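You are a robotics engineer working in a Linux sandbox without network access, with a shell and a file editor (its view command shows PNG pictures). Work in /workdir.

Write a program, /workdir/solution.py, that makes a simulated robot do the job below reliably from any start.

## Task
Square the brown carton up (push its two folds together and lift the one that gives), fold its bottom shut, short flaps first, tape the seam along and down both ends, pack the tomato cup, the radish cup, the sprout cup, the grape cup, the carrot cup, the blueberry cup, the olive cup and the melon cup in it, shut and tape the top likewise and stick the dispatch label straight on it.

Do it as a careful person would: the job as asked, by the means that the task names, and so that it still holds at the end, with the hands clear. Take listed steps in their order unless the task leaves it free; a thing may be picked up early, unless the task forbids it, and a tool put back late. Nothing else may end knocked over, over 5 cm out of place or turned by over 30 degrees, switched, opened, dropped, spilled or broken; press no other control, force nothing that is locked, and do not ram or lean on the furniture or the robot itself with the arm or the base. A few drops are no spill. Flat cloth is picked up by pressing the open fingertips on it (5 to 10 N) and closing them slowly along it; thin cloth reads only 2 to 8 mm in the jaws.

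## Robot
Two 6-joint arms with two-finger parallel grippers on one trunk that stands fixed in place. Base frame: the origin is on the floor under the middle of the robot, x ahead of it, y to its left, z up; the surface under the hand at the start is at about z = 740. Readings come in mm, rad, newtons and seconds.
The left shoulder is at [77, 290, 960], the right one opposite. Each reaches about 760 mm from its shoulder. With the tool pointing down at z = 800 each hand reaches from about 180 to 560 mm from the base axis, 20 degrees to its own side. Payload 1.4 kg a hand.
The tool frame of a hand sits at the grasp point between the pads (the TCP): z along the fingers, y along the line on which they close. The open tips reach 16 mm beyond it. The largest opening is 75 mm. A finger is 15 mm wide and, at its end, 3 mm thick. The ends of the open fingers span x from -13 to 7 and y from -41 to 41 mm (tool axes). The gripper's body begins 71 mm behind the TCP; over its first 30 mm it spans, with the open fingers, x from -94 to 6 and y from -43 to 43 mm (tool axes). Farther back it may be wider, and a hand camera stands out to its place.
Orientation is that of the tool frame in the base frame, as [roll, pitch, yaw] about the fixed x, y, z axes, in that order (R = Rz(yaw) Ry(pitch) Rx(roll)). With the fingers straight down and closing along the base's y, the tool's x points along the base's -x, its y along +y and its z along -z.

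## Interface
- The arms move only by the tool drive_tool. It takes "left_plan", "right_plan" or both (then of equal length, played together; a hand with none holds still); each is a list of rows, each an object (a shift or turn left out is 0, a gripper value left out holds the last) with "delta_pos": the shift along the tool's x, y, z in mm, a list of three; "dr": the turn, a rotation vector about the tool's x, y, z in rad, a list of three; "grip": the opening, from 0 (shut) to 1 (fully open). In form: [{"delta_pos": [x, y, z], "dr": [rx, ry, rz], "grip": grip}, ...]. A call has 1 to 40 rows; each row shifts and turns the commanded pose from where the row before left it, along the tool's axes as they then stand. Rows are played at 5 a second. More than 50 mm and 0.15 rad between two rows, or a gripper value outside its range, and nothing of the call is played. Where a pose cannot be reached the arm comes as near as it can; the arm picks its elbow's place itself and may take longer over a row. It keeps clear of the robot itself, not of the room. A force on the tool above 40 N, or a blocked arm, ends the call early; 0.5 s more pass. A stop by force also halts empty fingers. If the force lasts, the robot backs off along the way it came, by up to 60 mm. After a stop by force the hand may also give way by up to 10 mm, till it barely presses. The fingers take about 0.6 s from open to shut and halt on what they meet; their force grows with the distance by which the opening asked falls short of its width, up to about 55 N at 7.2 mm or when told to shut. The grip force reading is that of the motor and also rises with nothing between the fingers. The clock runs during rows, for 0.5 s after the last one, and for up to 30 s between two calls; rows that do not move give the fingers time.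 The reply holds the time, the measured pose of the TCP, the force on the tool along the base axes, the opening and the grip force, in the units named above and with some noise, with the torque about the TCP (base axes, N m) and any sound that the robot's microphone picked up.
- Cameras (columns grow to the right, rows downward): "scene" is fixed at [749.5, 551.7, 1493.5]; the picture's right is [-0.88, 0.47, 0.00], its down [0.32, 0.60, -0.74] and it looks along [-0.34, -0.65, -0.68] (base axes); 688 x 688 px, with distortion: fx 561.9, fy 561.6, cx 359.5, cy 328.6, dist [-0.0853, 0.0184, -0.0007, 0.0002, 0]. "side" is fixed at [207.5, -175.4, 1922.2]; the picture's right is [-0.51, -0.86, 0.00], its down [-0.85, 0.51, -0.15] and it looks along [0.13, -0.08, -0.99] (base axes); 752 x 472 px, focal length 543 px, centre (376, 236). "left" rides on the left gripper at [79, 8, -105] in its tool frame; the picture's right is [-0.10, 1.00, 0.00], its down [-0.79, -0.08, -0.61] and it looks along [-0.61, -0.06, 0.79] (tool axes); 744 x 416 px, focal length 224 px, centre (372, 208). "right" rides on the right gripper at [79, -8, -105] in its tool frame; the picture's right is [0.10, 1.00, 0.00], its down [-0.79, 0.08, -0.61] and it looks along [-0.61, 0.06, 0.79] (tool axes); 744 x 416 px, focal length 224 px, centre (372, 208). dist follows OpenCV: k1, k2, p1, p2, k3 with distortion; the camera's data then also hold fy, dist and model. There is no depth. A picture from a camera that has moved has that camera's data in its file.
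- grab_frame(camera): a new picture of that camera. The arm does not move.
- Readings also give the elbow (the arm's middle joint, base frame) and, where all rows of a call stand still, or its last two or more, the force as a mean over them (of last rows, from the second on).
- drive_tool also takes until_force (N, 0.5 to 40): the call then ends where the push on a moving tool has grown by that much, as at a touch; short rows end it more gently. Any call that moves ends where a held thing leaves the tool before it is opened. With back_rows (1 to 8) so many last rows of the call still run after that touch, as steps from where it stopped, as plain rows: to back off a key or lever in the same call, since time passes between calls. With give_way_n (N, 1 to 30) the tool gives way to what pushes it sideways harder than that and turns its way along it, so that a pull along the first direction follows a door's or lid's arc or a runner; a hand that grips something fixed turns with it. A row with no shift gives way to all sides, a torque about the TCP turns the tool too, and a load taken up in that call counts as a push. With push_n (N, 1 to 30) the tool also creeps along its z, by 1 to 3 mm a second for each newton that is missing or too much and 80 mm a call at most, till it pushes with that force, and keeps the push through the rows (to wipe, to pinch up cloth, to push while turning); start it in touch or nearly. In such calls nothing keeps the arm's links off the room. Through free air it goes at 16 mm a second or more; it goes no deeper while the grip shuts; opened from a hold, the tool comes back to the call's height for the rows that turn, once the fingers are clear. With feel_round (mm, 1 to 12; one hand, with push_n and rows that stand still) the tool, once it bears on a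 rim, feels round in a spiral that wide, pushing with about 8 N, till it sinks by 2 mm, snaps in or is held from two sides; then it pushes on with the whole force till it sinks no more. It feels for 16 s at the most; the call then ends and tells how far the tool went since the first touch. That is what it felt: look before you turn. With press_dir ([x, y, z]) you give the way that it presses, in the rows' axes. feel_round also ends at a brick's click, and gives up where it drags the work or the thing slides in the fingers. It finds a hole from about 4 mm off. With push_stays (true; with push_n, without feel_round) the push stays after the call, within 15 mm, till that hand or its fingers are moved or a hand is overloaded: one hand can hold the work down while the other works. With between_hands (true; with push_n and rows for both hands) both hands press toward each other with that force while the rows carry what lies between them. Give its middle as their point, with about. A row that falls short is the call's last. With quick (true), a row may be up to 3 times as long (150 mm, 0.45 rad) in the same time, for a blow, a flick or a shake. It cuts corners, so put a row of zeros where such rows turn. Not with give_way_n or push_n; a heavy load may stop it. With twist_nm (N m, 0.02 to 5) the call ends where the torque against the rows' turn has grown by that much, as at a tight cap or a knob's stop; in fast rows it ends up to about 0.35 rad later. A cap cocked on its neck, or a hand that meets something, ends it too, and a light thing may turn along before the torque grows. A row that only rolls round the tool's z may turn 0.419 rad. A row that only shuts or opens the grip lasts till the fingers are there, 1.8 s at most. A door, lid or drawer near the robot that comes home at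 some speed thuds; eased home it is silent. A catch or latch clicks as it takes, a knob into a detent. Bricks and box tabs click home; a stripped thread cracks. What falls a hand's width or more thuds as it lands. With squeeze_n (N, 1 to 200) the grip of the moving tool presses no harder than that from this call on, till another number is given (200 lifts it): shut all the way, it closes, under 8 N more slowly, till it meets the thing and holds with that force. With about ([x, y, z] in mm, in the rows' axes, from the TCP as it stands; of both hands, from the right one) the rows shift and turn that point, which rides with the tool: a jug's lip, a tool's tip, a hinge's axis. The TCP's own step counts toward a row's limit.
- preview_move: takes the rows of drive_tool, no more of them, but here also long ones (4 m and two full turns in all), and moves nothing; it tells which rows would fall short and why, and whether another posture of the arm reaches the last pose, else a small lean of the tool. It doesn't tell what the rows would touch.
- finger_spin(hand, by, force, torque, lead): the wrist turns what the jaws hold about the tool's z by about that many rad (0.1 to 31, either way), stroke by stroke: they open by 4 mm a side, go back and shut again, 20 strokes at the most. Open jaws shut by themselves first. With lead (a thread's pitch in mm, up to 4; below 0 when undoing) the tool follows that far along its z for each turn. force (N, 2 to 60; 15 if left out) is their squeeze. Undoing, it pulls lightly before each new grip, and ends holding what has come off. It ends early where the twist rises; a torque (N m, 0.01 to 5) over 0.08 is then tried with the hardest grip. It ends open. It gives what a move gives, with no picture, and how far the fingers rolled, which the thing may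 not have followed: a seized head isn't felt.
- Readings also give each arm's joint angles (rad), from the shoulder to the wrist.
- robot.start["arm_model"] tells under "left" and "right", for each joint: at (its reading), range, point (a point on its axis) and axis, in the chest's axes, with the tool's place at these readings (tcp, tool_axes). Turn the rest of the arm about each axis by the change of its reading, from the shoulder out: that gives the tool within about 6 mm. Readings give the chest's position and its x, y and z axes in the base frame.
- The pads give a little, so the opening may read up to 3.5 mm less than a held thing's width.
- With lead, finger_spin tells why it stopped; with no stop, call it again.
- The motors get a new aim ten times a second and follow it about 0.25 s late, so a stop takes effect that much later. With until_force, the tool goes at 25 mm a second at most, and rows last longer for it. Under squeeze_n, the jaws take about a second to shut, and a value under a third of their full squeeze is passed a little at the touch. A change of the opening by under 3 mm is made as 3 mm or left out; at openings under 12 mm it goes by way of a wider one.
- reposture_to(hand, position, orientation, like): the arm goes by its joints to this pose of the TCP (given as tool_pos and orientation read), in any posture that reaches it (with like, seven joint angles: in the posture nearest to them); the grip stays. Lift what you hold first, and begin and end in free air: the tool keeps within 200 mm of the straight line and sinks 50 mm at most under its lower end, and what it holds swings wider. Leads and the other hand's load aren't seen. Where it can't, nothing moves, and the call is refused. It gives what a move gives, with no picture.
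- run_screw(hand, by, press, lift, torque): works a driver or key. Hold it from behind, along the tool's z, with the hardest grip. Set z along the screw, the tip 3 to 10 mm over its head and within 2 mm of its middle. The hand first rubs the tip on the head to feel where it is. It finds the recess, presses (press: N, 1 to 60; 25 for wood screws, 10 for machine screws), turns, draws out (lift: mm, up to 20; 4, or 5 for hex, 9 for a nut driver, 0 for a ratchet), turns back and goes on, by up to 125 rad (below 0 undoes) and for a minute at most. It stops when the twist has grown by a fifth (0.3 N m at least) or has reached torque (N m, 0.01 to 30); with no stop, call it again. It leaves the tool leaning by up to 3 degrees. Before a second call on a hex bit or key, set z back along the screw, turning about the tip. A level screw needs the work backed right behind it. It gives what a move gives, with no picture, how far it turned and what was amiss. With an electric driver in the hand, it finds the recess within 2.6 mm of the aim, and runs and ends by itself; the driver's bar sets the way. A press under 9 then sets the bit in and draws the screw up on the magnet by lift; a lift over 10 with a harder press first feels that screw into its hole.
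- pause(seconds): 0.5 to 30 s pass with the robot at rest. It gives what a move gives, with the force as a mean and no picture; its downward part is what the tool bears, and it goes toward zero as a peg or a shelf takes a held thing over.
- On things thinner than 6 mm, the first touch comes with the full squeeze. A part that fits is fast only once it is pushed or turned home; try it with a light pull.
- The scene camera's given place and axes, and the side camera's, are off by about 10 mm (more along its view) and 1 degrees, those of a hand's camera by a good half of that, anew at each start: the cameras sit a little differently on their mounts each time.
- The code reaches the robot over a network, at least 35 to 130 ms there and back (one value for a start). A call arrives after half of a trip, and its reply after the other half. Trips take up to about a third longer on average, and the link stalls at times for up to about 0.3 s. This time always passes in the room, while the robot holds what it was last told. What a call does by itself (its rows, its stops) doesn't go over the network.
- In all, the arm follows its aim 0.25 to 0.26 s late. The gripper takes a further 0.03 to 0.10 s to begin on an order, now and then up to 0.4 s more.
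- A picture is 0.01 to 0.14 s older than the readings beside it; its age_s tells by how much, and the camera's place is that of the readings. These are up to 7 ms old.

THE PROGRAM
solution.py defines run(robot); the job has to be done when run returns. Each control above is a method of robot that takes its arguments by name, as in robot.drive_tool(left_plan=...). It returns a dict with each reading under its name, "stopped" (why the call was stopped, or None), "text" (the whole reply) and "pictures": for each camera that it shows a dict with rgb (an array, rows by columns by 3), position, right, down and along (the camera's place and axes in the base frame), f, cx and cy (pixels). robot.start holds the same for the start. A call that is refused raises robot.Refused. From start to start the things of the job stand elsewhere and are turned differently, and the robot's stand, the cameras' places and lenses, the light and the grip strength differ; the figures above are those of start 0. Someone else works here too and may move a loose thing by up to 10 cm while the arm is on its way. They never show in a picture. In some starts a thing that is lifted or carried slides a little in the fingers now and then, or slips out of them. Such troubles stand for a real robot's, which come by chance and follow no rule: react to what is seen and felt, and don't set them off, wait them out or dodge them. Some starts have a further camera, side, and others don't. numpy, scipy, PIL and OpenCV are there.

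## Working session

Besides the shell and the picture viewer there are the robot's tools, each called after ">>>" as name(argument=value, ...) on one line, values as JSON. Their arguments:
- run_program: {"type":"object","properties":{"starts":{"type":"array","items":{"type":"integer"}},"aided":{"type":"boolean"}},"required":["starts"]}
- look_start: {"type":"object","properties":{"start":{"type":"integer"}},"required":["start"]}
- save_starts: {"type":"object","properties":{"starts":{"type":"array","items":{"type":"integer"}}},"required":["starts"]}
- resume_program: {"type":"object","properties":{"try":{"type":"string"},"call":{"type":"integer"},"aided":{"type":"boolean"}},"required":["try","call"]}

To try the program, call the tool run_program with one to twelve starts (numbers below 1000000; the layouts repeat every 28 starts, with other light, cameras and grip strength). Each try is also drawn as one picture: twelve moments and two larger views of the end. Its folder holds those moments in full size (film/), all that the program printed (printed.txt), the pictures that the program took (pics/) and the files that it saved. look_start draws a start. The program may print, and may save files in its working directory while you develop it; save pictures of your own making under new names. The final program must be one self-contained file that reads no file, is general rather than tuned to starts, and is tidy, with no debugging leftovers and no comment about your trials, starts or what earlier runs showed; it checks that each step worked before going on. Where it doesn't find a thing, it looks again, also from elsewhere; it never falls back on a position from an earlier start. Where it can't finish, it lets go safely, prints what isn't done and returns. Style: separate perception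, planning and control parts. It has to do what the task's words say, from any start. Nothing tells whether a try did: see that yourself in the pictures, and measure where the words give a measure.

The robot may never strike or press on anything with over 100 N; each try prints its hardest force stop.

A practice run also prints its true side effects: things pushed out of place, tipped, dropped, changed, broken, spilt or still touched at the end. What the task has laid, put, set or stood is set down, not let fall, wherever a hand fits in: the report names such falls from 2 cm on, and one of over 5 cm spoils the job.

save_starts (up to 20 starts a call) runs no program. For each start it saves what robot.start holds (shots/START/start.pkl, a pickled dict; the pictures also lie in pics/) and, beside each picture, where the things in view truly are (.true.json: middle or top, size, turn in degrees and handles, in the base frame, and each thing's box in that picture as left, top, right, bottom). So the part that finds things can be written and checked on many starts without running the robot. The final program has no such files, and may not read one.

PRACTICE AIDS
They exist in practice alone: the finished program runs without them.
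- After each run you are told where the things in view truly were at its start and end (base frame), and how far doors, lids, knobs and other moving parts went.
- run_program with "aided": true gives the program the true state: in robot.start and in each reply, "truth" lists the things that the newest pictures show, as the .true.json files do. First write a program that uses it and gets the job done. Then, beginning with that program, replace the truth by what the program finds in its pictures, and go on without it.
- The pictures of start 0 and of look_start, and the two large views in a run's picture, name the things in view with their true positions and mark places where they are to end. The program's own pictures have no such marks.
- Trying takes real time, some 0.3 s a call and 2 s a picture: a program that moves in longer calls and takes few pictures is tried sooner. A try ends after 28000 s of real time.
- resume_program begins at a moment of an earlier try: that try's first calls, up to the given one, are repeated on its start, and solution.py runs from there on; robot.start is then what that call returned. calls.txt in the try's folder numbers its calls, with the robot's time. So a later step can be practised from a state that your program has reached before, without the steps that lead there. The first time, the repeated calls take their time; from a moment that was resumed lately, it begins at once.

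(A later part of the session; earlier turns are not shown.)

>>> run_program(starts=[323,324,325,326,327,328,329,330,331,332,333,334], aided=true)

```text
start 323: the program ran to its end; ended at 1856 s after 924 calls; force stops 0; side effects: none; picture: runs/132_start323/film.png
truly, at the start (base frame, mm): brown carton middle [335.0, 65.0, 742.0], turned -90.0 degrees; tomato cup middle [210.0, 257.0, 770.0], turned -166.0 degrees; brown carton inside top [293.0, 65.0, 828.0], turned -90.0 degrees; radish cup middle [232.0, -537.0, 770.0], turned 105.0 degrees; sprout cup middle [507.0, 318.0, 770.0], turned 67.0 degrees; grape cup middle [289.0, 430.0, 770.0], turned -174.0 degrees; carrot cup middle [409.0, 332.0, 770.0], turned -100.0 degrees; blueberry cup middle [403.0, 414.0, 770.0], turned -122.0 degrees; olive cup middle [525.0, 83.0, 770.0], turned -17.0 degrees; melon cup middle [622.0, 256.0, 770.0], turned 123.0 degrees; dispatch label middle [410.0, -475.0, 815.0], turned -90.0 degrees; brown carton back bottom flap middle [244.0, -105.0, 752.0], turned to 0.0 degrees (shut 90.0, open 0.0); brown carton back wall middle [335.0, -105.0, 752.0], turned to 178.0 degrees (shut 90.0, open 0.0); brown carton front bottom flap middle [244.0, 65.0, 742.0], turned to 0.0 degrees (shut 90.0, open 0.0); brown carton left bottom flap middle [248.0, 105.0, 749.0], turned to 0.0 degrees (shut 90.0, open 0.0); brown carton right bottom flap middle [248.0, -145.0, 745.0], turned to -0.0 degrees (shut 90.0, open 0.0)
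truly, at the end (base frame, mm): brown carton middle [520.0, -76.0, 790.0], turned -84.0 degrees; dispatch label middle [486.0, -71.0, 840.0], turned 6.0 degrees; label feeder middle [436.0, -475.0, 777.0], turned -90.0 degrees; red tape gun middle [351.0, -338.0, 769.0], turned 11.0 degrees; key fob middle [205.0, -895.0, 748.0], turned -78.0 degrees
truly, parts that move: brown carton back bottom flap turns from 90 (shut) to 0 (open) degrees: 0 at the start, -8.4 to 90.4 on the way, 90 at the end; brown carton back wall turns from 90 (shut) to 0 (open) degrees: 178 at the start, 45 to 178 on the way, 89.2 at the end; brown carton front bottom flap turns from 90 (shut) to 0 (open) degrees: 0 at the start, -7 to 90.6 on the way, 90 at the end; brown carton left bottom flap turns from 90 (shut) to 0 (open) degrees: 0 at the start, 0 to 156.1 on the way, 89.7 at the end; brown carton right bottom flap turns from 90 (shut) to 0 (open) degrees: -0 at the start, -0 to 155.8 on the way, 89.7 at the end; brown carton left wall turns from 90 (shut) to 0 (open) degrees: 2 at the start, 2 to 118.1 on the way, 90.8 at the end; brown carton left top flap turns from 90 (shut) to 0 (open) degrees: 0 at the start, -1.1 to 107.3 on the way, 89.7 at the end; brown carton front top flap turns from 90 (shut) to 0 (open) degrees: 0 at the start, 0 to 90.3 on the way, 90 at the end
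[survey 59] [ready_gun 109] [square_up 197] [stand_up 211] [seal_bottom 387] [turn_over 416] [pack 658] [seal_top 879] [gun_back 896] [label 924]

start 324: the program ran to its end; ended at 1921 s after 962 calls; force stops 0; side effects: none; picture: runs/132_start324/film.png
truly, at the start (base frame, mm): brown carton middle [335.0, -35.0, 742.0], turned -90.0 degrees; tomato cup middle [234.0, 191.0, 770.0], turned -75.0 degrees; brown carton inside top [293.0, -35.0, 828.0], turned -90.0 degrees; radish cup middle [234.0, -674.0, 770.0], turned -62.0 degrees; sprout cup middle [435.0, 326.0, 770.0], turned 154.0 degrees; grape cup middle [421.0, 229.0, 770.0], turned -76.0 degrees; carrot cup middle [538.0, 279.0, 770.0], turned 117.0 degrees; blueberry cup middle [226.0, 279.0, 770.0], turned -151.0 degrees; olive cup middle [408.0, 150.0, 770.0], turned -178.0 degrees; melon cup middle [510.0, 84.0, 770.0], turned 76.0 degrees; dispatch label middle [410.0, -575.0, 815.0], turned -90.0 degrees; brown carton left wall middle [335.0, 5.0, 749.0], turned to 2.0 degrees (shut 90.0, open 0.0); brown carton left bottom flap middle [248.0, 5.0, 749.0], turned to 0.0 degrees (shut 90.0, open 0.0); brown carton front bottom flap middle [244.0, -35.0, 742.0], turned to 0.0 degrees (shut 90.0, open 0.0); brown carton left top flap middle [422.0, 5.0, 749.0], turned to 0.0 degrees (shut 90.0, open 0.0); brown carton back bottom flap middle [244.0, -205.0, 752.0], turned to 0.0 degrees (shut 90.0, open 0.0)
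truly, at the end (base frame, mm): brown carton middle [513.0, -73.0, 790.0], turned -83.0 degrees; dispatch label middle [473.0, -73.0, 840.0], turned 7.0 degrees; red tape gun middle [356.0, -439.0, 769.0], turned 11.0 degrees; label feeder middle [436.0, -575.0, 777.0], turned -90.0 degrees
truly, parts that move: brown carton left wall turns from 90 (shut) to 0 (open) degrees: 2 at the start, 2 to 119.8 on the way, 88.6 at the end; brown carton left bottom flap turns from 90 (shut) to 0 (open) degrees: 0 at the start, 0 to 157.9 on the way, 89.7 at the end; brown carton front bottom flap turns from 90 (shut) to 0 (open) degrees: 0 at the start, -5 to 90.6 on the way, 90 at the end; brown carton left top flap turns from 90 (shut) to 0 (open) degrees: 0 at the start, -0.1 to 107.3 on the way, 89.8 at the end; brown carton back bottom flap turns from 90 (shut) to 0 (open) degrees: 0 at the start, -11.9 to 90.5 on the way, 90 at the end; brown carton back wall turns from 90 (shut) to 0 (open) degrees: 178 at the start, 45 to 178 on the way, 91.4 at the end; brown carton right bottom flap turns from 90 (shut) to 0 (open) degrees: -0 at the start, -0 to 152.4 on the way, 89.7 at the end; brown carton right wall turns from 90 (shut) to 0 (open) degrees: 2 at the start, 2 to 135 on the way, 88.6 at the end
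[survey 58] [ready_gun 121] [square_up 203] [stand_up 217] [seal_bottom 396] [turn_over 425] [pack 693] [seal_top 914] [gun_back 931] [label 962]

start 325: the program ran to its end; ended at 1936 s after 925 calls; force stops 0; side effects: none; picture: runs/132_start325/film.png
truly, at the start (base frame, mm): brown carton middle [370.0, -5.0, 742.0], turned -84.0 degrees; tomato cup middle [308.0, 455.0, 770.0], turned 44.0 degrees; brown carton inside top [329.0, -9.0, 828.0], turned -84.0 degrees; radish cup middle [304.0, -566.0, 770.0], turned -124.0 degrees; sprout cup middle [557.0, 353.0, 770.0], turned -6.0 degrees; grape cup middle [248.0, 221.0, 770.0], turned -58.0 degrees; carrot cup middle [409.0, 181.0, 770.0], turned -103.0 degrees; blueberry cup middle [561.0, 117.0, 770.0], turned -153.0 degrees; olive cup middle [477.0, 364.0, 770.0], turned -18.0 degrees; melon cup middle [640.0, 226.0, 770.0], turned -135.0 degrees; dispatch label middle [469.0, -556.0, 815.0], turned -65.0 degrees; red tape gun middle [354.0, -391.0, 769.0], turned 10.0 degrees; brown carton left bottom flap middle [279.0, 26.0, 749.0], turned to 0.0 degrees (shut 90.0, open 0.0); brown carton left wall middle [366.0, 35.0, 749.0], turned to 2.0 degrees (shut 90.0, open 0.0); brown carton front bottom flap middle [280.0, -15.0, 742.0], turned to 0.0 degrees (shut 90.0, open 0.0); brown carton left top flap middle [453.0, 45.0, 749.0], turned to 0.0 degrees (shut 90.0, open 0.0)
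truly, at the end (base frame, mm): brown carton middle [525.0, -75.0, 790.0], turned -86.0 degrees; dispatch label middle [488.0, -73.0, 840.0], turned 3.0 degrees; red tape gun middle [359.0, -387.0, 769.0], turned 10.0 degrees; label feeder middle [493.0, -545.0, 777.0], turned -65.0 degrees
truly, parts that move: brown carton left bottom flap turns from 90 (shut) to 0 (open) degrees: 0 at the start, 0 to 155.8 on the way, 89.7 at the end; brown carton left wall turns from 90 (shut) to 0 (open) degrees: 2 at the start, 2 to 118.7 on the way, 90.7 at the end; brown carton front bottom flap turns from 90 (shut) to 0 (open) degrees: 0 at the start, -0.3 to 90.5 on the way, 90 at the end; brown carton left top flap turns from 90 (shut) to 0 (open) degrees: 0 at the start, -1.1 to 106.4 on the way, 89.7 at the end; brown carton right bottom flap turns from 90 (shut) to 0 (open) degrees: -0 at the start, -0 to 153.9 on the way, 89.7 at the end; brown carton back bottom flap turns from 90 (shut) to 0 (open) degrees: 0 at the start, -10.1 to 90.4 on the way, 90 at the end; brown carton back wall turns from 90 (shut) to 0 (open) degrees: 178 at the start, 45 to 178 on the way, 89.3 at the end; brown carton front top flap turns from 90 (shut) to 0 (open) degrees: 0 at the start, 0 to 90.3 on the way, 90 at the end
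[survey 58] [ready_gun 119] [square_up 206] [stand_up 220] [seal_bottom 400] [turn_over 429] [pack 643] [seal_top 877] [gun_back 895] [label 925]

start 326: the program ran to its end; ended at 1875 s after 908 calls; force stops 0; side effects: none; picture: runs/132_start326/film.png
truly, at the start (base frame, mm): brown carton middle [462.0, 56.0, 742.0], turned -74.0 degrees; tomato cup middle [362.0, 299.0, 770.0], turned -41.0 degrees; brown carton inside top [422.0, 45.0, 828.0], turned -74.0 degrees; radish cup middle [415.0, -525.0, 770.0], turned -127.0 degrees; sprout cup middle [702.0, 201.0, 770.0], turned 4.0 degrees; grape cup middle [732.0, 292.0, 770.0], turned -109.0 degrees; carrot cup middle [450.0, 278.0, 770.0], turned 97.0 degrees; blueberry cup middle [346.0, 421.0, 770.0], turned 170.0 degrees; olive cup middle [524.0, 346.0, 770.0], turned -179.0 degrees; melon cup middle [573.0, 510.0, 770.0], turned -83.0 degrees; dispatch label middle [615.0, -490.0, 815.0], turned -100.0 degrees; brown carton front bottom flap middle [375.0, 31.0, 742.0], turned to 0.0 degrees (shut 90.0, open 0.0); brown carton left bottom flap middle [367.0, 71.0, 749.0], turned to 0.0 degrees (shut 90.0, open 0.0); brown carton back bottom flap middle [421.0, -132.0, 752.0], turned to 0.0 degrees (shut 90.0, open 0.0); brown carton left wall middle [452.0, 95.0, 749.0], turned to 2.0 degrees (shut 90.0, open 0.0); brown carton back wall middle [509.0, -107.0, 752.0], turned to 178.0 degrees (shut 90.0, open 0.0)
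truly, at the end (base frame, mm): brown carton middle [494.0, -261.0, 790.0], turned -95.0 degrees; dispatch label middle [456.0, -260.0, 840.0], turned -5.0 degrees; brown carton right wall middle [396.0, -378.0, 790.0], turned to 90.9 degrees (shut 90.0, open 0.0); brown carton right top flap middle [401.0, -335.0, 834.0], turned to 89.8 degrees (shut 90.0, open 0.0); brown carton back top flap middle [364.0, -246.0, 838.0], turned to 89.9 degrees (shut 90.0, open 0.0); brown carton back wall middle [321.0, -242.0, 790.0], turned to 89.1 degrees (shut 90.0, open 0.0)
truly, parts that move: brown carton front bottom flap turns from 90 (shut) to 0 (open) degrees: 0 at the start, -2.9 to 90.6 on the way, 90 at the end; brown carton left bottom flap turns from 90 (shut) to 0 (open) degrees: 0 at the start, 0 to 151.8 on the way, 89.7 at the end; brown carton back bottom flap turns from 90 (shut) to 0 (open) degrees: 0 at the start, -8.8 to 90.3 on the way, 90 at the end; brown carton left wall turns from 90 (shut) to 0 (open) degrees: 2 at the start, 2 to 121 on the way, 90.9 at the end; brown carton back wall turns from 90 (shut) to 0 (open) degrees: 178 at the start, 45 to 178 on the way, 89.1 at the end; brown carton left top flap turns from 90 (shut) to 0 (open) degrees: 0 at the start, -0.4 to 107.3 on the way, 89.8 at the end; brown carton front top flap turns from 90 (shut) to 0 (open) degrees: 0 at the start, 0 to 90.3 on the way, 90 at the end; brown carton right bottom flap turns from 90 (shut) to 0 (open) degrees: -0 at the start, -0 to 156.9 on the way, 89.7 at the end
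[survey 58] [ready_gun 92] [square_up 174] [stand_up 188] [seal_bottom 366] [turn_over 425] [pack 643] [seal_top 861] [gun_back 878] [label 908]

start 327: the program ran to its end; ended at 1967 s after 967 calls; force stops 0; side effects: none; picture: runs/132_start327/film.png
truly, at the start (base frame, mm): brown carton middle [485.0, -85.0, 742.0], turned -90.0 degrees; tomato cup middle [602.0, 113.0, 770.0], turned -149.0 degrees; brown carton inside top [443.0, -85.0, 828.0], turned -90.0 degrees; radish cup middle [377.0, -674.0, 770.0], turned -130.0 degrees; sprout cup middle [460.0, 218.0, 770.0], turned 165.0 degrees; grape cup middle [488.0, 302.0, 770.0], turned -94.0 degrees; carrot cup middle [642.0, 240.0, 770.0], turned 48.0 degrees; blueberry cup middle [493.0, 108.0, 770.0], turned 110.0 degrees; olive cup middle [704.0, -5.0, 770.0], turned -159.0 degrees; melon cup middle [549.0, 203.0, 770.0], turned -158.0 degrees; dispatch label middle [560.0, -625.0, 815.0], turned -90.0 degrees; brown carton back bottom flap middle [394.0, -255.0, 752.0], turned to 0.0 degrees (shut 90.0, open 0.0); brown carton front bottom flap middle [394.0, -85.0, 742.0], turned to 0.0 degrees (shut 90.0, open 0.0); brown carton back wall middle [485.0, -255.0, 752.0], turned to 178.0 degrees (shut 90.0, open 0.0); brown carton left bottom flap middle [398.0, -45.0, 749.0], turned to 0.0 degrees (shut 90.0, open 0.0); brown carton left wall middle [485.0, -45.0, 749.0], turned to 2.0 degrees (shut 90.0, open 0.0)
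truly, at the end (base frame, mm): brown carton middle [521.0, -74.0, 790.0], turned -83.0 degrees; dispatch label middle [481.0, -77.0, 840.0], turned 6.0 degrees
truly, parts that move: brown carton back bottom flap turns from 90 (shut) to 0 (open) degrees: 0 at the start, -8.4 to 90.4 on the way, 90 at the end; brown carton front bottom flap turns from 90 (shut) to 0 (open) degrees: 0 at the start, -2.7 to 90.5 on the way, 90 at the end; brown carton back wall turns from 90 (shut) to 0 (open) degrees: 178 at the start, 45 to 178 on the way, 89.6 at the end; brown carton left bottom flap turns from 90 (shut) to 0 (open) degrees: 0 at the start, 0 to 154.3 on the way, 89.7 at the end; brown carton left wall turns from 90 (shut) to 0 (open) degrees: 2 at the start, 2 to 116.5 on the way, 90.4 at the end; brown carton left top flap turns from 90 (shut) to 0 (open) degrees: 0 at the start, -2.5 to 107.3 on the way, 89.8 at the end; brown carton front top flap turns from 90 (shut) to 0 (open) degrees: 0 at the start, 0 to 90.3 on the way, 90 at the end; brown carton back top flap turns from 90 (shut) to 0 (open) degrees: 0 at the start, -5.1 to 90.3 on the way, 89.9 at the end
[survey 58] [ready_gun 134] [square_up 218] [stand_up 232] [seal_bottom 409] [turn_over 438] [pack 691] [seal_top 918] [gun_back 935] [label 967]

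start 328: the program ran to its end; ended at 1890 s after 940 calls; force stops 0; side effects: none; picture: runs/132_start328/film.png
truly, at the start (base frame, mm): brown carton middle [364.0, 47.0, 742.0], turned -71.0 degrees; tomato cup middle [302.0, 237.0, 770.0], turned 98.0 degrees; brown carton inside top [325.0, 34.0, 828.0], turned -71.0 degrees; radish cup middle [332.0, -509.0, 770.0], turned 20.0 degrees; sprout cup middle [446.0, 266.0, 770.0], turned 139.0 degrees; grape cup middle [337.0, 349.0, 770.0], turned 22.0 degrees; carrot cup middle [577.0, 193.0, 770.0], turned -90.0 degrees; blueberry cup middle [625.0, 396.0, 770.0], turned -69.0 degrees; olive cup middle [337.0, 487.0, 770.0], turned -91.0 degrees; melon cup middle [745.0, 262.0, 770.0], turned -105.0 degrees; dispatch label middle [452.0, -494.0, 815.0], turned -115.0 degrees; brown carton front bottom flap middle [278.0, 18.0, 742.0], turned to 0.0 degrees (shut 90.0, open 0.0); brown carton left bottom flap middle [269.0, 57.0, 749.0], turned to 0.0 degrees (shut 90.0, open 0.0); brown carton back bottom flap middle [333.0, -143.0, 752.0], turned to 0.0 degrees (shut 90.0, open 0.0); brown carton left wall middle [351.0, 85.0, 749.0], turned to 2.0 degrees (shut 90.0, open 0.0); brown carton back wall middle [419.0, -114.0, 752.0], turned to 178.0 degrees (shut 90.0, open 0.0)
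truly, at the end (base frame, mm): brown carton middle [517.0, -75.0, 790.0], turned -83.0 degrees; dispatch label middle [474.0, -76.0, 840.0], turned 6.0 degrees; label feeder middle [475.0, -505.0, 777.0], turned -115.0 degrees; red tape gun middle [406.0, -344.0, 769.0], turned 10.0 degrees; key fob middle [255.0, -895.0, 748.0], turned -78.0 degrees
truly, parts that move: brown carton front bottom flap turns from 90 (shut) to 0 (open) degrees: 0 at the start, -1.8 to 90.6 on the way, 90 at the end; brown carton left bottom flap turns from 90 (shut) to 0 (open) degrees: 0 at the start, 0 to 157.8 on the way, 89.7 at the end; brown carton back bottom flap turns from 90 (shut) to 0 (open) degrees: 0 at the start, -8.4 to 90.4 on the way, 90 at the end; brown carton left wall turns from 90 (shut) to 0 (open) degrees: 2 at the start, 2 to 119.1 on the way, 90.6 at the end; brown carton back wall turns from 90 (shut) to 0 (open) degrees: 178 at the start, 45 to 178 on the way, 89.4 at the end; brown carton left top flap turns from 90 (shut) to 0 (open) degrees: 0 at the start, -0.4 to 107.3 on the way, 89.8 at the end; brown carton front top flap turns from 90 (shut) to 0 (open) degrees: 0 at the start, 0 to 90.3 on the way, 90 at the end; brown carton back top flap turns from 90 (shut) to 0 (open) degrees: 0 at the start, -7.2 to 90.3 on the way, 89.9 at the end
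[survey 58] [ready_gun 107] [square_up 190] [stand_up 204] [seal_bottom 382] [turn_over 411] [pack 675] [seal_top 894] [gun_back 912] [label 940]

start 329: the program ran to its end; ended at 1950 s after 946 calls; force stops 0; side effects: none; picture: runs/132_start329/film.png
truly, at the start (base frame, mm): brown carton middle [435.0, 65.0, 742.0], turned -90.0 degrees; tomato cup middle [369.0, 246.0, 770.0], turned -172.0 degrees; brown carton inside top [393.0, 65.0, 828.0], turned -90.0 degrees; radish cup middle [381.0, -570.0, 770.0], turned 136.0 degrees; sprout cup middle [560.0, 420.0, 770.0], turned 32.0 degrees; grape cup middle [393.0, 396.0, 770.0], turned -129.0 degrees; carrot cup middle [303.0, 345.0, 770.0], turned 8.0 degrees; blueberry cup middle [504.0, 262.0, 770.0], turned 127.0 degrees; olive cup middle [667.0, 7.0, 770.0], turned 102.0 degrees; melon cup middle [783.0, 349.0, 770.0], turned 123.0 degrees; dispatch label middle [510.0, -475.0, 815.0], turned -90.0 degrees; red tape gun middle [454.0, -341.0, 769.0], turned 10.0 degrees; label feeder middle [536.0, -475.0, 777.0], turned -90.0 degrees; brown carton right bottom flap middle [348.0, -145.0, 745.0], turned to -0.0 degrees (shut 90.0, open 0.0); brown carton right wall middle [435.0, -145.0, 745.0], turned to 2.0 degrees (shut 90.0, open 0.0); brown carton back bottom flap middle [344.0, -105.0, 752.0], turned to 0.0 degrees (shut 90.0, open 0.0)
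truly, at the end (base frame, mm): brown carton middle [525.0, -76.0, 790.0], turned -87.0 degrees; dispatch label middle [485.0, -80.0, 840.0], turned 4.0 degrees
truly, parts that move: brown carton right bottom flap turns from 90 (shut) to 0 (open) degrees: -0 at the start, -0 to 155.4 on the way, 89.7 at the end; brown carton right wall turns from 90 (shut) to 0 (open) degrees: 2 at the start, 2 to 135 on the way, 88.5 at the end; brown carton back bottom flap turns from 90 (shut) to 0 (open) degrees: 0 at the start, -8.1 to 90.4 on the way, 90 at the end; brown carton left bottom flap turns from 90 (shut) to 0 (open) degrees: 0 at the start, 0 to 155.1 on the way, 89.7 at the end; brown carton left wall turns from 90 (shut) to 0 (open) degrees: 2 at the start, 2 to 117.2 on the way, 88.5 at the end; brown carton front bottom flap turns from 90 (shut) to 0 (open) degrees: 0 at the start, -1.6 to 90.5 on the way, 90 at the end; brown carton left top flap turns from 90 (shut) to 0 (open) degrees: 0 at the start, -0.6 to 105.9 on the way, 89.7 at the end; brown carton front top flap turns from 90 (shut) to 0 (open) degrees: 0 at the start, 0 to 90.3 on the way, 90 at the end
[survey 58] [ready_gun 92] [square_up 152] [stand_up 166] [seal_bottom 344] [turn_over 373] [pack 665] [seal_top 900] [gun_back 917] [label 946]

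start 330: the program ran to its end; ended at 1153 s after 592 calls; force stops 1, the hardest at 49 N; side effects: none; picture: runs/132_start330/film.png
truly, at the start (base frame, mm): brown carton middle [393.0, 63.0, 742.0], turned -86.0 degrees; tomato cup middle [442.0, 456.0, 770.0], turned 161.0 degrees; brown carton inside top [351.0, 60.0, 828.0], turned -86.0 degrees; radish cup middle [458.0, -539.0, 770.0], turned -125.0 degrees; sprout cup middle [308.0, 353.0, 770.0], turned -139.0 degrees; grape cup middle [743.0, 318.0, 770.0], turned -127.0 degrees; carrot cup middle [571.0, 315.0, 770.0], turned -84.0 degrees; blueberry cup middle [494.0, 286.0, 770.0], turned -88.0 degrees; olive cup middle [412.0, 361.0, 770.0], turned -63.0 degrees; melon cup middle [525.0, 440.0, 770.0], turned -104.0 degrees; dispatch label middle [584.0, -497.0, 815.0], turned -110.0 degrees; brown carton back bottom flap middle [314.0, -113.0, 752.0], turned to 0.0 degrees (shut 90.0, open 0.0); brown carton front bottom flap middle [302.0, 57.0, 742.0], turned to 0.0 degrees (shut 90.0, open 0.0); brown carton left bottom flap middle [303.0, 97.0, 749.0], turned to 0.0 degrees (shut 90.0, open 0.0); brown carton back wall middle [406.0, -106.0, 752.0], turned to 178.0 degrees (shut 90.0, open 0.0); brown carton left wall middle [391.0, 103.0, 749.0], turned to 2.0 degrees (shut 90.0, open 0.0)
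truly, at the end (base frame, mm): brown carton middle [316.0, 40.0, 790.0], turned 85.0 degrees; tomato cup middle [469.0, 113.0, 777.0], turned -71.0 degrees; brown carton inside top [402.0, 32.0, 748.0], turned 85.0 degrees; radish cup middle [359.0, 130.0, 777.0], turned -73.0 degrees; sprout cup middle [451.0, -73.0, 777.0], turned 178.0 degrees; grape cup middle [340.0, -62.0, 777.0], turned 163.0 degrees; carrot cup middle [410.0, 64.0, 777.0], turned 142.0 degrees; blueberry cup middle [494.0, 286.0, 770.0], turned -88.0 degrees; olive cup middle [412.0, 361.0, 770.0], turned -63.0 degrees; melon cup middle [525.0, 440.0, 770.0], turned -104.0 degrees; dispatch label middle [584.0, -497.0, 815.0], turned -110.0 degrees; brown carton right top flap middle [414.0, 155.0, 877.0], turned to 0.4 degrees (shut 90.0, open 0.0); brown carton right wall middle [414.0, 155.0, 790.0], turned to 92.1 degrees (shut 90.0, open 0.0); brown carton right bottom flap middle [408.0, 112.0, 746.0], turned to 89.9 degrees (shut 90.0, open 0.0); brown carton front top flap middle [317.0, 40.0, 881.0], turned to 1.1 degrees (shut 90.0, open 0.0); brown carton back top flap middle [487.0, 18.0, 881.0], turned to 1.4 degrees (shut 90.0, open 0.0)
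truly, parts that move: brown carton back bottom flap turns from 90 (shut) to 0 (open) degrees: 0 at the start, -5.9 to 90.4 on the way, 90.1 at the end; brown carton front bottom flap turns from 90 (shut) to 0 (open) degrees: 0 at the start, -1.8 to 90.5 on the way, 90.2 at the end; brown carton left bottom flap turns from 90 (shut) to 0 (open) degrees: 0 at the start, 0 to 153.5 on the way, 89.9 at the end; brown carton back wall turns from 90 (shut) to 0 (open) degrees: 178 at the start, 45 to 178 on the way, 87.9 at the end; brown carton left wall turns from 90 (shut) to 0 (open) degrees: 2 at the start, 2 to 135 on the way, 92.1 at the end; brown carton left top flap turns from 90 (shut) to 0 (open) degrees: 0 at the start, 0 to 2 on the way, 0.9 at the end; brown carton front top flap turns from 90 (shut) to 0 (open) degrees: 0 at the start, 0 to 2 on the way, 1.1 at the end; brown carton back top flap turns from 90 (shut) to 0 (open) degrees: 0 at the start, -3.7 to 4.3 on the way, 1.4 at the end
[survey 59] [ready_gun 79] 132 272.1 lean_on:2805      stopped in row 3 (right hand): the force on the tool passed 
Trouble: stopped in row 3 (right hand): the force on the tool passed its limit at 49 N (the readings are from after the stop)
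[square_up 139] [stand_up 153] [seal_bottom 330] [turn_over 359] Trouble: there is no way to pack the blueberry cup
Trouble: there is no way to pack the blueberry cup
Trouble: there is no way to pack the blueberry cup
FAILED in pack call 592 the blueberry cup is not packed

start 331: the program ran to its end; ended at 1880 s after 926 calls; force stops 0; side effects: none; picture: runs/132_start331/film.png
truly, at the start (base frame, mm): brown carton middle [338.0, -48.0, 742.0], turned -83.0 degrees; tomato cup middle [307.0, 193.0, 770.0], turned 90.0 degrees; brown carton inside top [296.0, -52.0, 828.0], turned -83.0 degrees; radish cup middle [206.0, -649.0, 770.0], turned 16.0 degrees; sprout cup middle [483.0, 360.0, 770.0], turned 57.0 degrees; grape cup middle [220.0, 172.0, 770.0], turned -34.0 degrees; carrot cup middle [482.0, 240.0, 770.0], turned 78.0 degrees; blueberry cup middle [354.0, 340.0, 770.0], turned -123.0 degrees; olive cup middle [547.0, 95.0, 770.0], turned -92.0 degrees; melon cup middle [657.0, 271.0, 770.0], turned 111.0 degrees; dispatch label middle [366.0, -620.0, 815.0], turned -94.0 degrees; brown carton left wall middle [333.0, -8.0, 749.0], turned to 2.0 degrees (shut 90.0, open 0.0); brown carton front bottom flap middle [247.0, -58.0, 742.0], turned to 0.0 degrees (shut 90.0, open 0.0); brown carton left bottom flap middle [246.0, -18.0, 749.0], turned to 0.0 degrees (shut 90.0, open 0.0); brown carton back wall middle [357.0, -216.0, 752.0], turned to 178.0 degrees (shut 90.0, open 0.0); brown carton front top flap middle [428.0, -37.0, 742.0], turned to 0.0 degrees (shut 90.0, open 0.0)
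truly, at the end (base frame, mm): brown carton middle [514.0, -81.0, 790.0], turned -83.0 degrees; dispatch label middle [474.0, -81.0, 840.0], turned 7.0 degrees; label feeder middle [392.0, -622.0, 777.0], turned -94.0 degrees; red tape gun middle [351.0, -440.0, 769.0], turned 10.0 degrees
truly, parts that move: brown carton left wall turns from 90 (shut) to 0 (open) degrees: 2 at the start, 2 to 119 on the way, 90.6 at the end; brown carton front bottom flap turns from 90 (shut) to 0 (open) degrees: 0 at the start, -1.8 to 90.6 on the way, 90 at the end; brown carton left bottom flap turns from 90 (shut) to 0 (open) degrees: 0 at the start, 0 to 151.8 on the way, 89.7 at the end; brown carton back wall turns from 90 (shut) to 0 (open) degrees: 178 at the start, 45 to 178 on the way, 89.4 at the end; brown carton front top flap turns from 90 (shut) to 0 (open) degrees: 0 at the start, 0 to 90.3 on the way, 90 at the end; brown carton right bottom flap turns from 90 (shut) to 0 (open) degrees: -0 at the start, -0 to 156 on the way, 89.7 at the end; brown carton back bottom flap turns from 90 (shut) to 0 (open) degrees: 0 at the start, -7.5 to 90.4 on the way, 90 at the end; brown carton left top flap turns from 90 (shut) to 0 (open) degrees: 0 at the start, -1.1 to 107.3 on the way, 89.7 at the end
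[survey 58] [ready_gun 107] [square_up 190] [stand_up 204] [seal_bottom 394] [turn_over 423] [pack 659] [seal_top 879] [gun_back 896] [label 926]

start 332: the program ran to its end; ended at 1977 s after 959 calls; force stops 0; side effects: none; picture: runs/132_start332/film.png
truly, at the start (base frame, mm): brown carton middle [407.0, 48.0, 742.0], turned -60.0 degrees; tomato cup middle [353.0, 432.0, 770.0], turned 45.0 degrees; brown carton inside top [371.0, 27.0, 828.0], turned -60.0 degrees; radish cup middle [468.0, -488.0, 770.0], turned -143.0 degrees; sprout cup middle [564.0, 212.0, 770.0], turned 168.0 degrees; grape cup middle [337.0, 256.0, 770.0], turned 166.0 degrees; carrot cup middle [431.0, 304.0, 770.0], turned 104.0 degrees; blueberry cup middle [467.0, 402.0, 770.0], turned -117.0 degrees; olive cup middle [641.0, 322.0, 770.0], turned 132.0 degrees; melon cup middle [672.0, 421.0, 770.0], turned 118.0 degrees; dispatch label middle [618.0, -502.0, 815.0], turned -82.0 degrees; brown carton front bottom flap middle [328.0, 2.0, 742.0], turned to 0.0 degrees (shut 90.0, open 0.0); brown carton left bottom flap middle [311.0, 39.0, 749.0], turned to 0.0 degrees (shut 90.0, open 0.0); brown carton left wall middle [387.0, 82.0, 749.0], turned to 2.0 degrees (shut 90.0, open 0.0); brown carton left top flap middle [463.0, 126.0, 749.0], turned to 0.0 degrees (shut 90.0, open 0.0); brown carton back bottom flap middle [412.0, -145.0, 752.0], turned to 0.0 degrees (shut 90.0, open 0.0)
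truly, at the end (base frame, mm): brown carton middle [532.0, -246.0, 790.0], turned -91.0 degrees; dispatch label middle [491.0, -244.0, 841.0], turned 0.0 degrees; brown carton right wall middle [443.0, -371.0, 790.0], turned to 90.2 degrees (shut 90.0, open 0.0); brown carton right top flap middle [444.0, -328.0, 834.0], turned to 89.7 degrees (shut 90.0, open 0.0); red tape gun middle [467.0, -454.0, 769.0], turned 30.0 degrees; brown carton back wall middle [358.0, -242.0, 790.0], turned to 89.8 degrees (shut 90.0, open 0.0); brown carton back top flap middle [401.0, -243.0, 838.0], turned to 89.8 degrees (shut 90.0, open 0.0); key fob middle [305.0, -895.0, 748.0], turned -78.0 degrees
truly, parts that move: brown carton front bottom flap turns from 90 (shut) to 0 (open) degrees: 0 at the start, 0 to 90.6 on the way, 90.2 at the end; brown carton left bottom flap turns from 90 (shut) to 0 (open) degrees: 0 at the start, 0 to 156.3 on the way, 89.7 at the end; brown carton left wall turns from 90 (shut) to 0 (open) degrees: 2 at the start, 2 to 119.4 on the way, 90.2 at the end; brown carton left top flap turns from 90 (shut) to 0 (open) degrees: 0 at the start, 0 to 107.2 on the way, 89.7 at the end; brown carton back bottom flap turns from 90 (shut) to 0 (open) degrees: 0 at the start, -8.4 to 90.4 on the way, 90 at the end; brown carton right bottom flap turns from 90 (shut) to 0 (open) degrees: -0 at the start, -0 to 156.7 on the way, 89.7 at the end; brown carton front top flap turns from 90 (shut) to 0 (open) degrees: 0 at the start, 0 to 90.3 on the way, 89 at the end; brown carton back wall turns from 90 (shut) to 0 (open) degrees: 178 at the start, 45 to 178 on the way, 89.8 at the end
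[survey 58] [ready_gun 93] [square_up 198] [stand_up 212] [seal_bottom 390] [turn_over 419] 613 1264.0 lift_cup:2568    stopped in row 5 (left hand): the held thing left the tool; 
Trouble: the olive has slipped out of the left hand
[pack 680] 780 1576.4 lift_gun:2713    stopped in row 7 (right hand): the held thing left the tool;
Trouble: the tape gun has slipped out of the right hand
[seal_top 913] [gun_back 930] [label 959]

start 333: the program ran to its end; ended at 1942 s after 953 calls; force stops 2, the hardest at 40 N; side effects: none; picture: runs/132_start333/film.png
truly, at the start (base frame, mm): brown carton middle [335.0, 65.0, 742.0], turned -90.0 degrees; tomato cup middle [381.0, 431.0, 770.0], turned 19.0 degrees; brown carton inside top [293.0, 65.0, 828.0], turned -90.0 degrees; radish cup middle [293.0, -537.0, 770.0], turned -82.0 degrees; sprout cup middle [617.0, 391.0, 770.0], turned 42.0 degrees; grape cup middle [260.0, 422.0, 770.0], turned -88.0 degrees; carrot cup middle [526.0, 4.0, 770.0], turned -138.0 degrees; blueberry cup middle [301.0, 349.0, 770.0], turned 2.0 degrees; olive cup middle [518.0, 248.0, 770.0], turned 38.0 degrees; melon cup middle [528.0, 404.0, 770.0], turned -70.0 degrees; dispatch label middle [410.0, -475.0, 815.0], turned -90.0 degrees; red tape gun middle [354.0, -341.0, 769.0], turned 10.0 degrees; label feeder middle [436.0, -475.0, 777.0], turned -90.0 degrees; brown carton left bottom flap middle [248.0, 105.0, 749.0], turned to 0.0 degrees (shut 90.0, open 0.0); brown carton left wall middle [335.0, 105.0, 749.0], turned to 2.0 degrees (shut 90.0, open 0.0); brown carton left top flap middle [422.0, 105.0, 749.0], turned to 0.0 degrees (shut 90.0, open 0.0)
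truly, at the end (base frame, mm): brown carton middle [514.0, -78.0, 790.0], turned -83.0 degrees; dispatch label middle [472.0, -85.0, 840.0], turned 6.0 degrees; label feeder middle [437.0, -475.0, 777.0], turned -90.0 degrees; red tape gun middle [349.0, -339.0, 769.0], turned 10.0 degrees; key fob middle [205.0, -895.0, 748.0], turned -78.0 degrees
truly, parts that move: brown carton left bottom flap turns from 90 (shut) to 0 (open) degrees: 0 at the start, 0 to 157.2 on the way, 89.7 at the end; brown carton left wall turns from 90 (shut) to 0 (open) degrees: 2 at the start, 2 to 133.8 on the way, 90.3 at the end; brown carton left top flap turns from 90 (shut) to 0 (open) degrees: 0 at the start, -1.5 to 107.3 on the way, 89.7 at the end; brown carton right wall turns from 90 (shut) to 0 (open) degrees: 2 at the start, 2 to 135 on the way, 90.3 at the end; brown carton right bottom flap turns from 90 (shut) to 0 (open) degrees: -0 at the start, -0 to 150.7 on the way, 89.7 at the end; brown carton right top flap turns from 90 (shut) to 0 (open) degrees: -0 at the start, -1.5 to 107.3 on the way, 89.7 at the end; brown carton front bottom flap turns from 90 (shut) to 0 (open) degrees: 0 at the start, -1.7 to 90.4 on the way, 90 at the end; brown carton front top flap turns from 90 (shut) to 0 (open) degrees: 0 at the start, 0 to 90.3 on the way, 90 at the end
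[survey 58] [ready_gun 123] 196 376.1 lean_on:2805      stopped in row 3 (right hand): the force on the tool passed 
Trouble: stopped in row 3 (right hand): the force on the tool passed its limit at 40 N (the readings are from after the stop)
[square_up 203] [stand_up 217] [seal_bottom 403] [turn_over 432] [pack 655] [seal_top 879] [gun_back 896] 904 1794.0 take:3091        stopped in row 2 (right hand): the force on the tool passed 
[label 953]

start 334: the program ran to its end; ended at 1950 s after 971 calls; force stops 0; side effects: none; picture: runs/132_start334/film.png
truly, at the start (base frame, mm): brown carton middle [336.0, 5.0, 742.0], turned -111.0 degrees; tomato cup middle [415.0, 186.0, 770.0], turned 2.0 degrees; brown carton inside top [297.0, 20.0, 828.0], turned -111.0 degrees; radish cup middle [327.0, -589.0, 770.0], turned 31.0 degrees; sprout cup middle [417.0, 373.0, 770.0], turned 96.0 degrees; grape cup middle [256.0, 277.0, 770.0], turned 133.0 degrees; carrot cup middle [501.0, 181.0, 770.0], turned 66.0 degrees; blueberry cup middle [386.0, 267.0, 770.0], turned 89.0 degrees; olive cup middle [534.0, 261.0, 770.0], turned -84.0 degrees; melon cup middle [507.0, -96.0, 770.0], turned -18.0 degrees; dispatch label middle [444.0, -560.0, 815.0], turned -101.0 degrees; red tape gun middle [354.0, -391.0, 769.0], turned 10.0 degrees; label feeder middle [469.0, -565.0, 777.0], turned -101.0 degrees; brown carton right top flap middle [342.0, -223.0, 745.0], turned to -0.0 degrees (shut 90.0, open 0.0); brown carton right wall middle [261.0, -192.0, 745.0], turned to 2.0 degrees (shut 90.0, open 0.0); brown carton back top flap middle [360.0, -187.0, 752.0], turned to 0.0 degrees (shut 90.0, open 0.0)
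truly, at the end (base frame, mm): brown carton middle [510.0, -72.0, 790.0], turned -82.0 degrees; dispatch label middle [469.0, -80.0, 840.0], turned 8.0 degrees; red tape gun middle [353.0, -393.0, 769.0], turned 11.0 degrees; label feeder middle [469.0, -565.0, 777.0], turned -101.0 degrees
truly, parts that move: brown carton right top flap turns from 90 (shut) to 0 (open) degrees: -0 at the start, -0 to 107.3 on the way, 89.7 at the end; brown carton right wall turns from 90 (shut) to 0 (open) degrees: 2 at the start, 2 to 135 on the way, 89.9 at the end; brown carton back top flap turns from 90 (shut) to 0 (open) degrees: 0 at the start, -2.7 to 90.3 on the way, 89.9 at the end; brown carton left bottom flap turns from 90 (shut) to 0 (open) degrees: 0 at the start, 0 to 158.4 on the way, 89.7 at the end; brown carton left wall turns from 90 (shut) to 0 (open) degrees: 2 at the start, 2 to 118.4 on the way, 89.9 at the end; brown carton front bottom flap turns from 90 (shut) to 0 (open) degrees: 0 at the start, -5.6 to 90.4 on the way, 90 at the end; brown carton left top flap turns from 90 (shut) to 0 (open) degrees: 0 at the start, 0 to 107.3 on the way, 89.7 at the end; brown carton front top flap turns from 90 (shut) to 0 (open) degrees: 0 at the start, 0 to 90.3 on the way, 90 at the end
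[survey 58] [ready_gun 124] [square_up 206] [stand_up 220] Trouble: a pose is out of the right arm's reach
[seal_bottom 450] [turn_over 479] [pack 703] [seal_top 924] [gun_back 941] [label 971]
```

```bash
cd /workdir && ls && wc -l src/*.py && cat tmp/mom.py && cat mk.sh && ls runs | tail -15
```

```text
__pycache__
dev
dry.sh
dryall.sh
film.py
mk.sh
mont.py
pics
runs
shots
solution.py
src
start0
tmp
tr.sh
until.sh
   177 src/10_geometry.py
   132 src/20_kinematics.py
   119 src/30_body.py
   198 src/35_things.py
   217 src/40_views.py
    93 src/42_calibration.py
   140 src/44_outlines.py
   157 src/46_finding.py
   167 src/50_paths.py
   221 src/52_grips.py
   338 src/54_carton_moves.py
    13 src/56_tape_moves.py
    36 src/58_label_moves.py
   264 src/60_arms.py
   246 src/70_eyes.py
   222 src/72_handling.py
   269 src/74_carton_work.py
    65 src/76_taping.py
    42 src/78_labelling.py
   241 src/80_job.py
    16 src/90_run.py
  3373 total
import sys,pickle,re,glob; sys.path.insert(0,'/workdir/tmp')
from lib import *
np.set_printoptions(precision=2,suppress=True,linewidth=200)
src=open('/workdir/dev/harness.py').read()
exec(src[src.index('def records'):src.index('def begin')])
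class _S:
    truth={}; start={}
def at(run,call):
    f=glob.glob('/workdir/runs/%s*/moments.pkl'%run)[0]
    for t,sig,blob in records(f):
        ck=pickle.loads(blob)
        if ck['calls']>=call: return revive(ck,_S()),ck
#!/bin/bash
# usage: mk.sh exp.py  -> solution.py = src + harness + exp
cd /workdir; cat src/*.py dev/harness.py dev/truth.py "$@" > solution.py; python3 -m py_compile solution.py
129_start317
130_start318
131_start318
132_start323
132_start324
132_start325
132_start326
132_start327
132_start328
132_start329
132_start330
132_start331
132_start332
132_start333
132_start334
```

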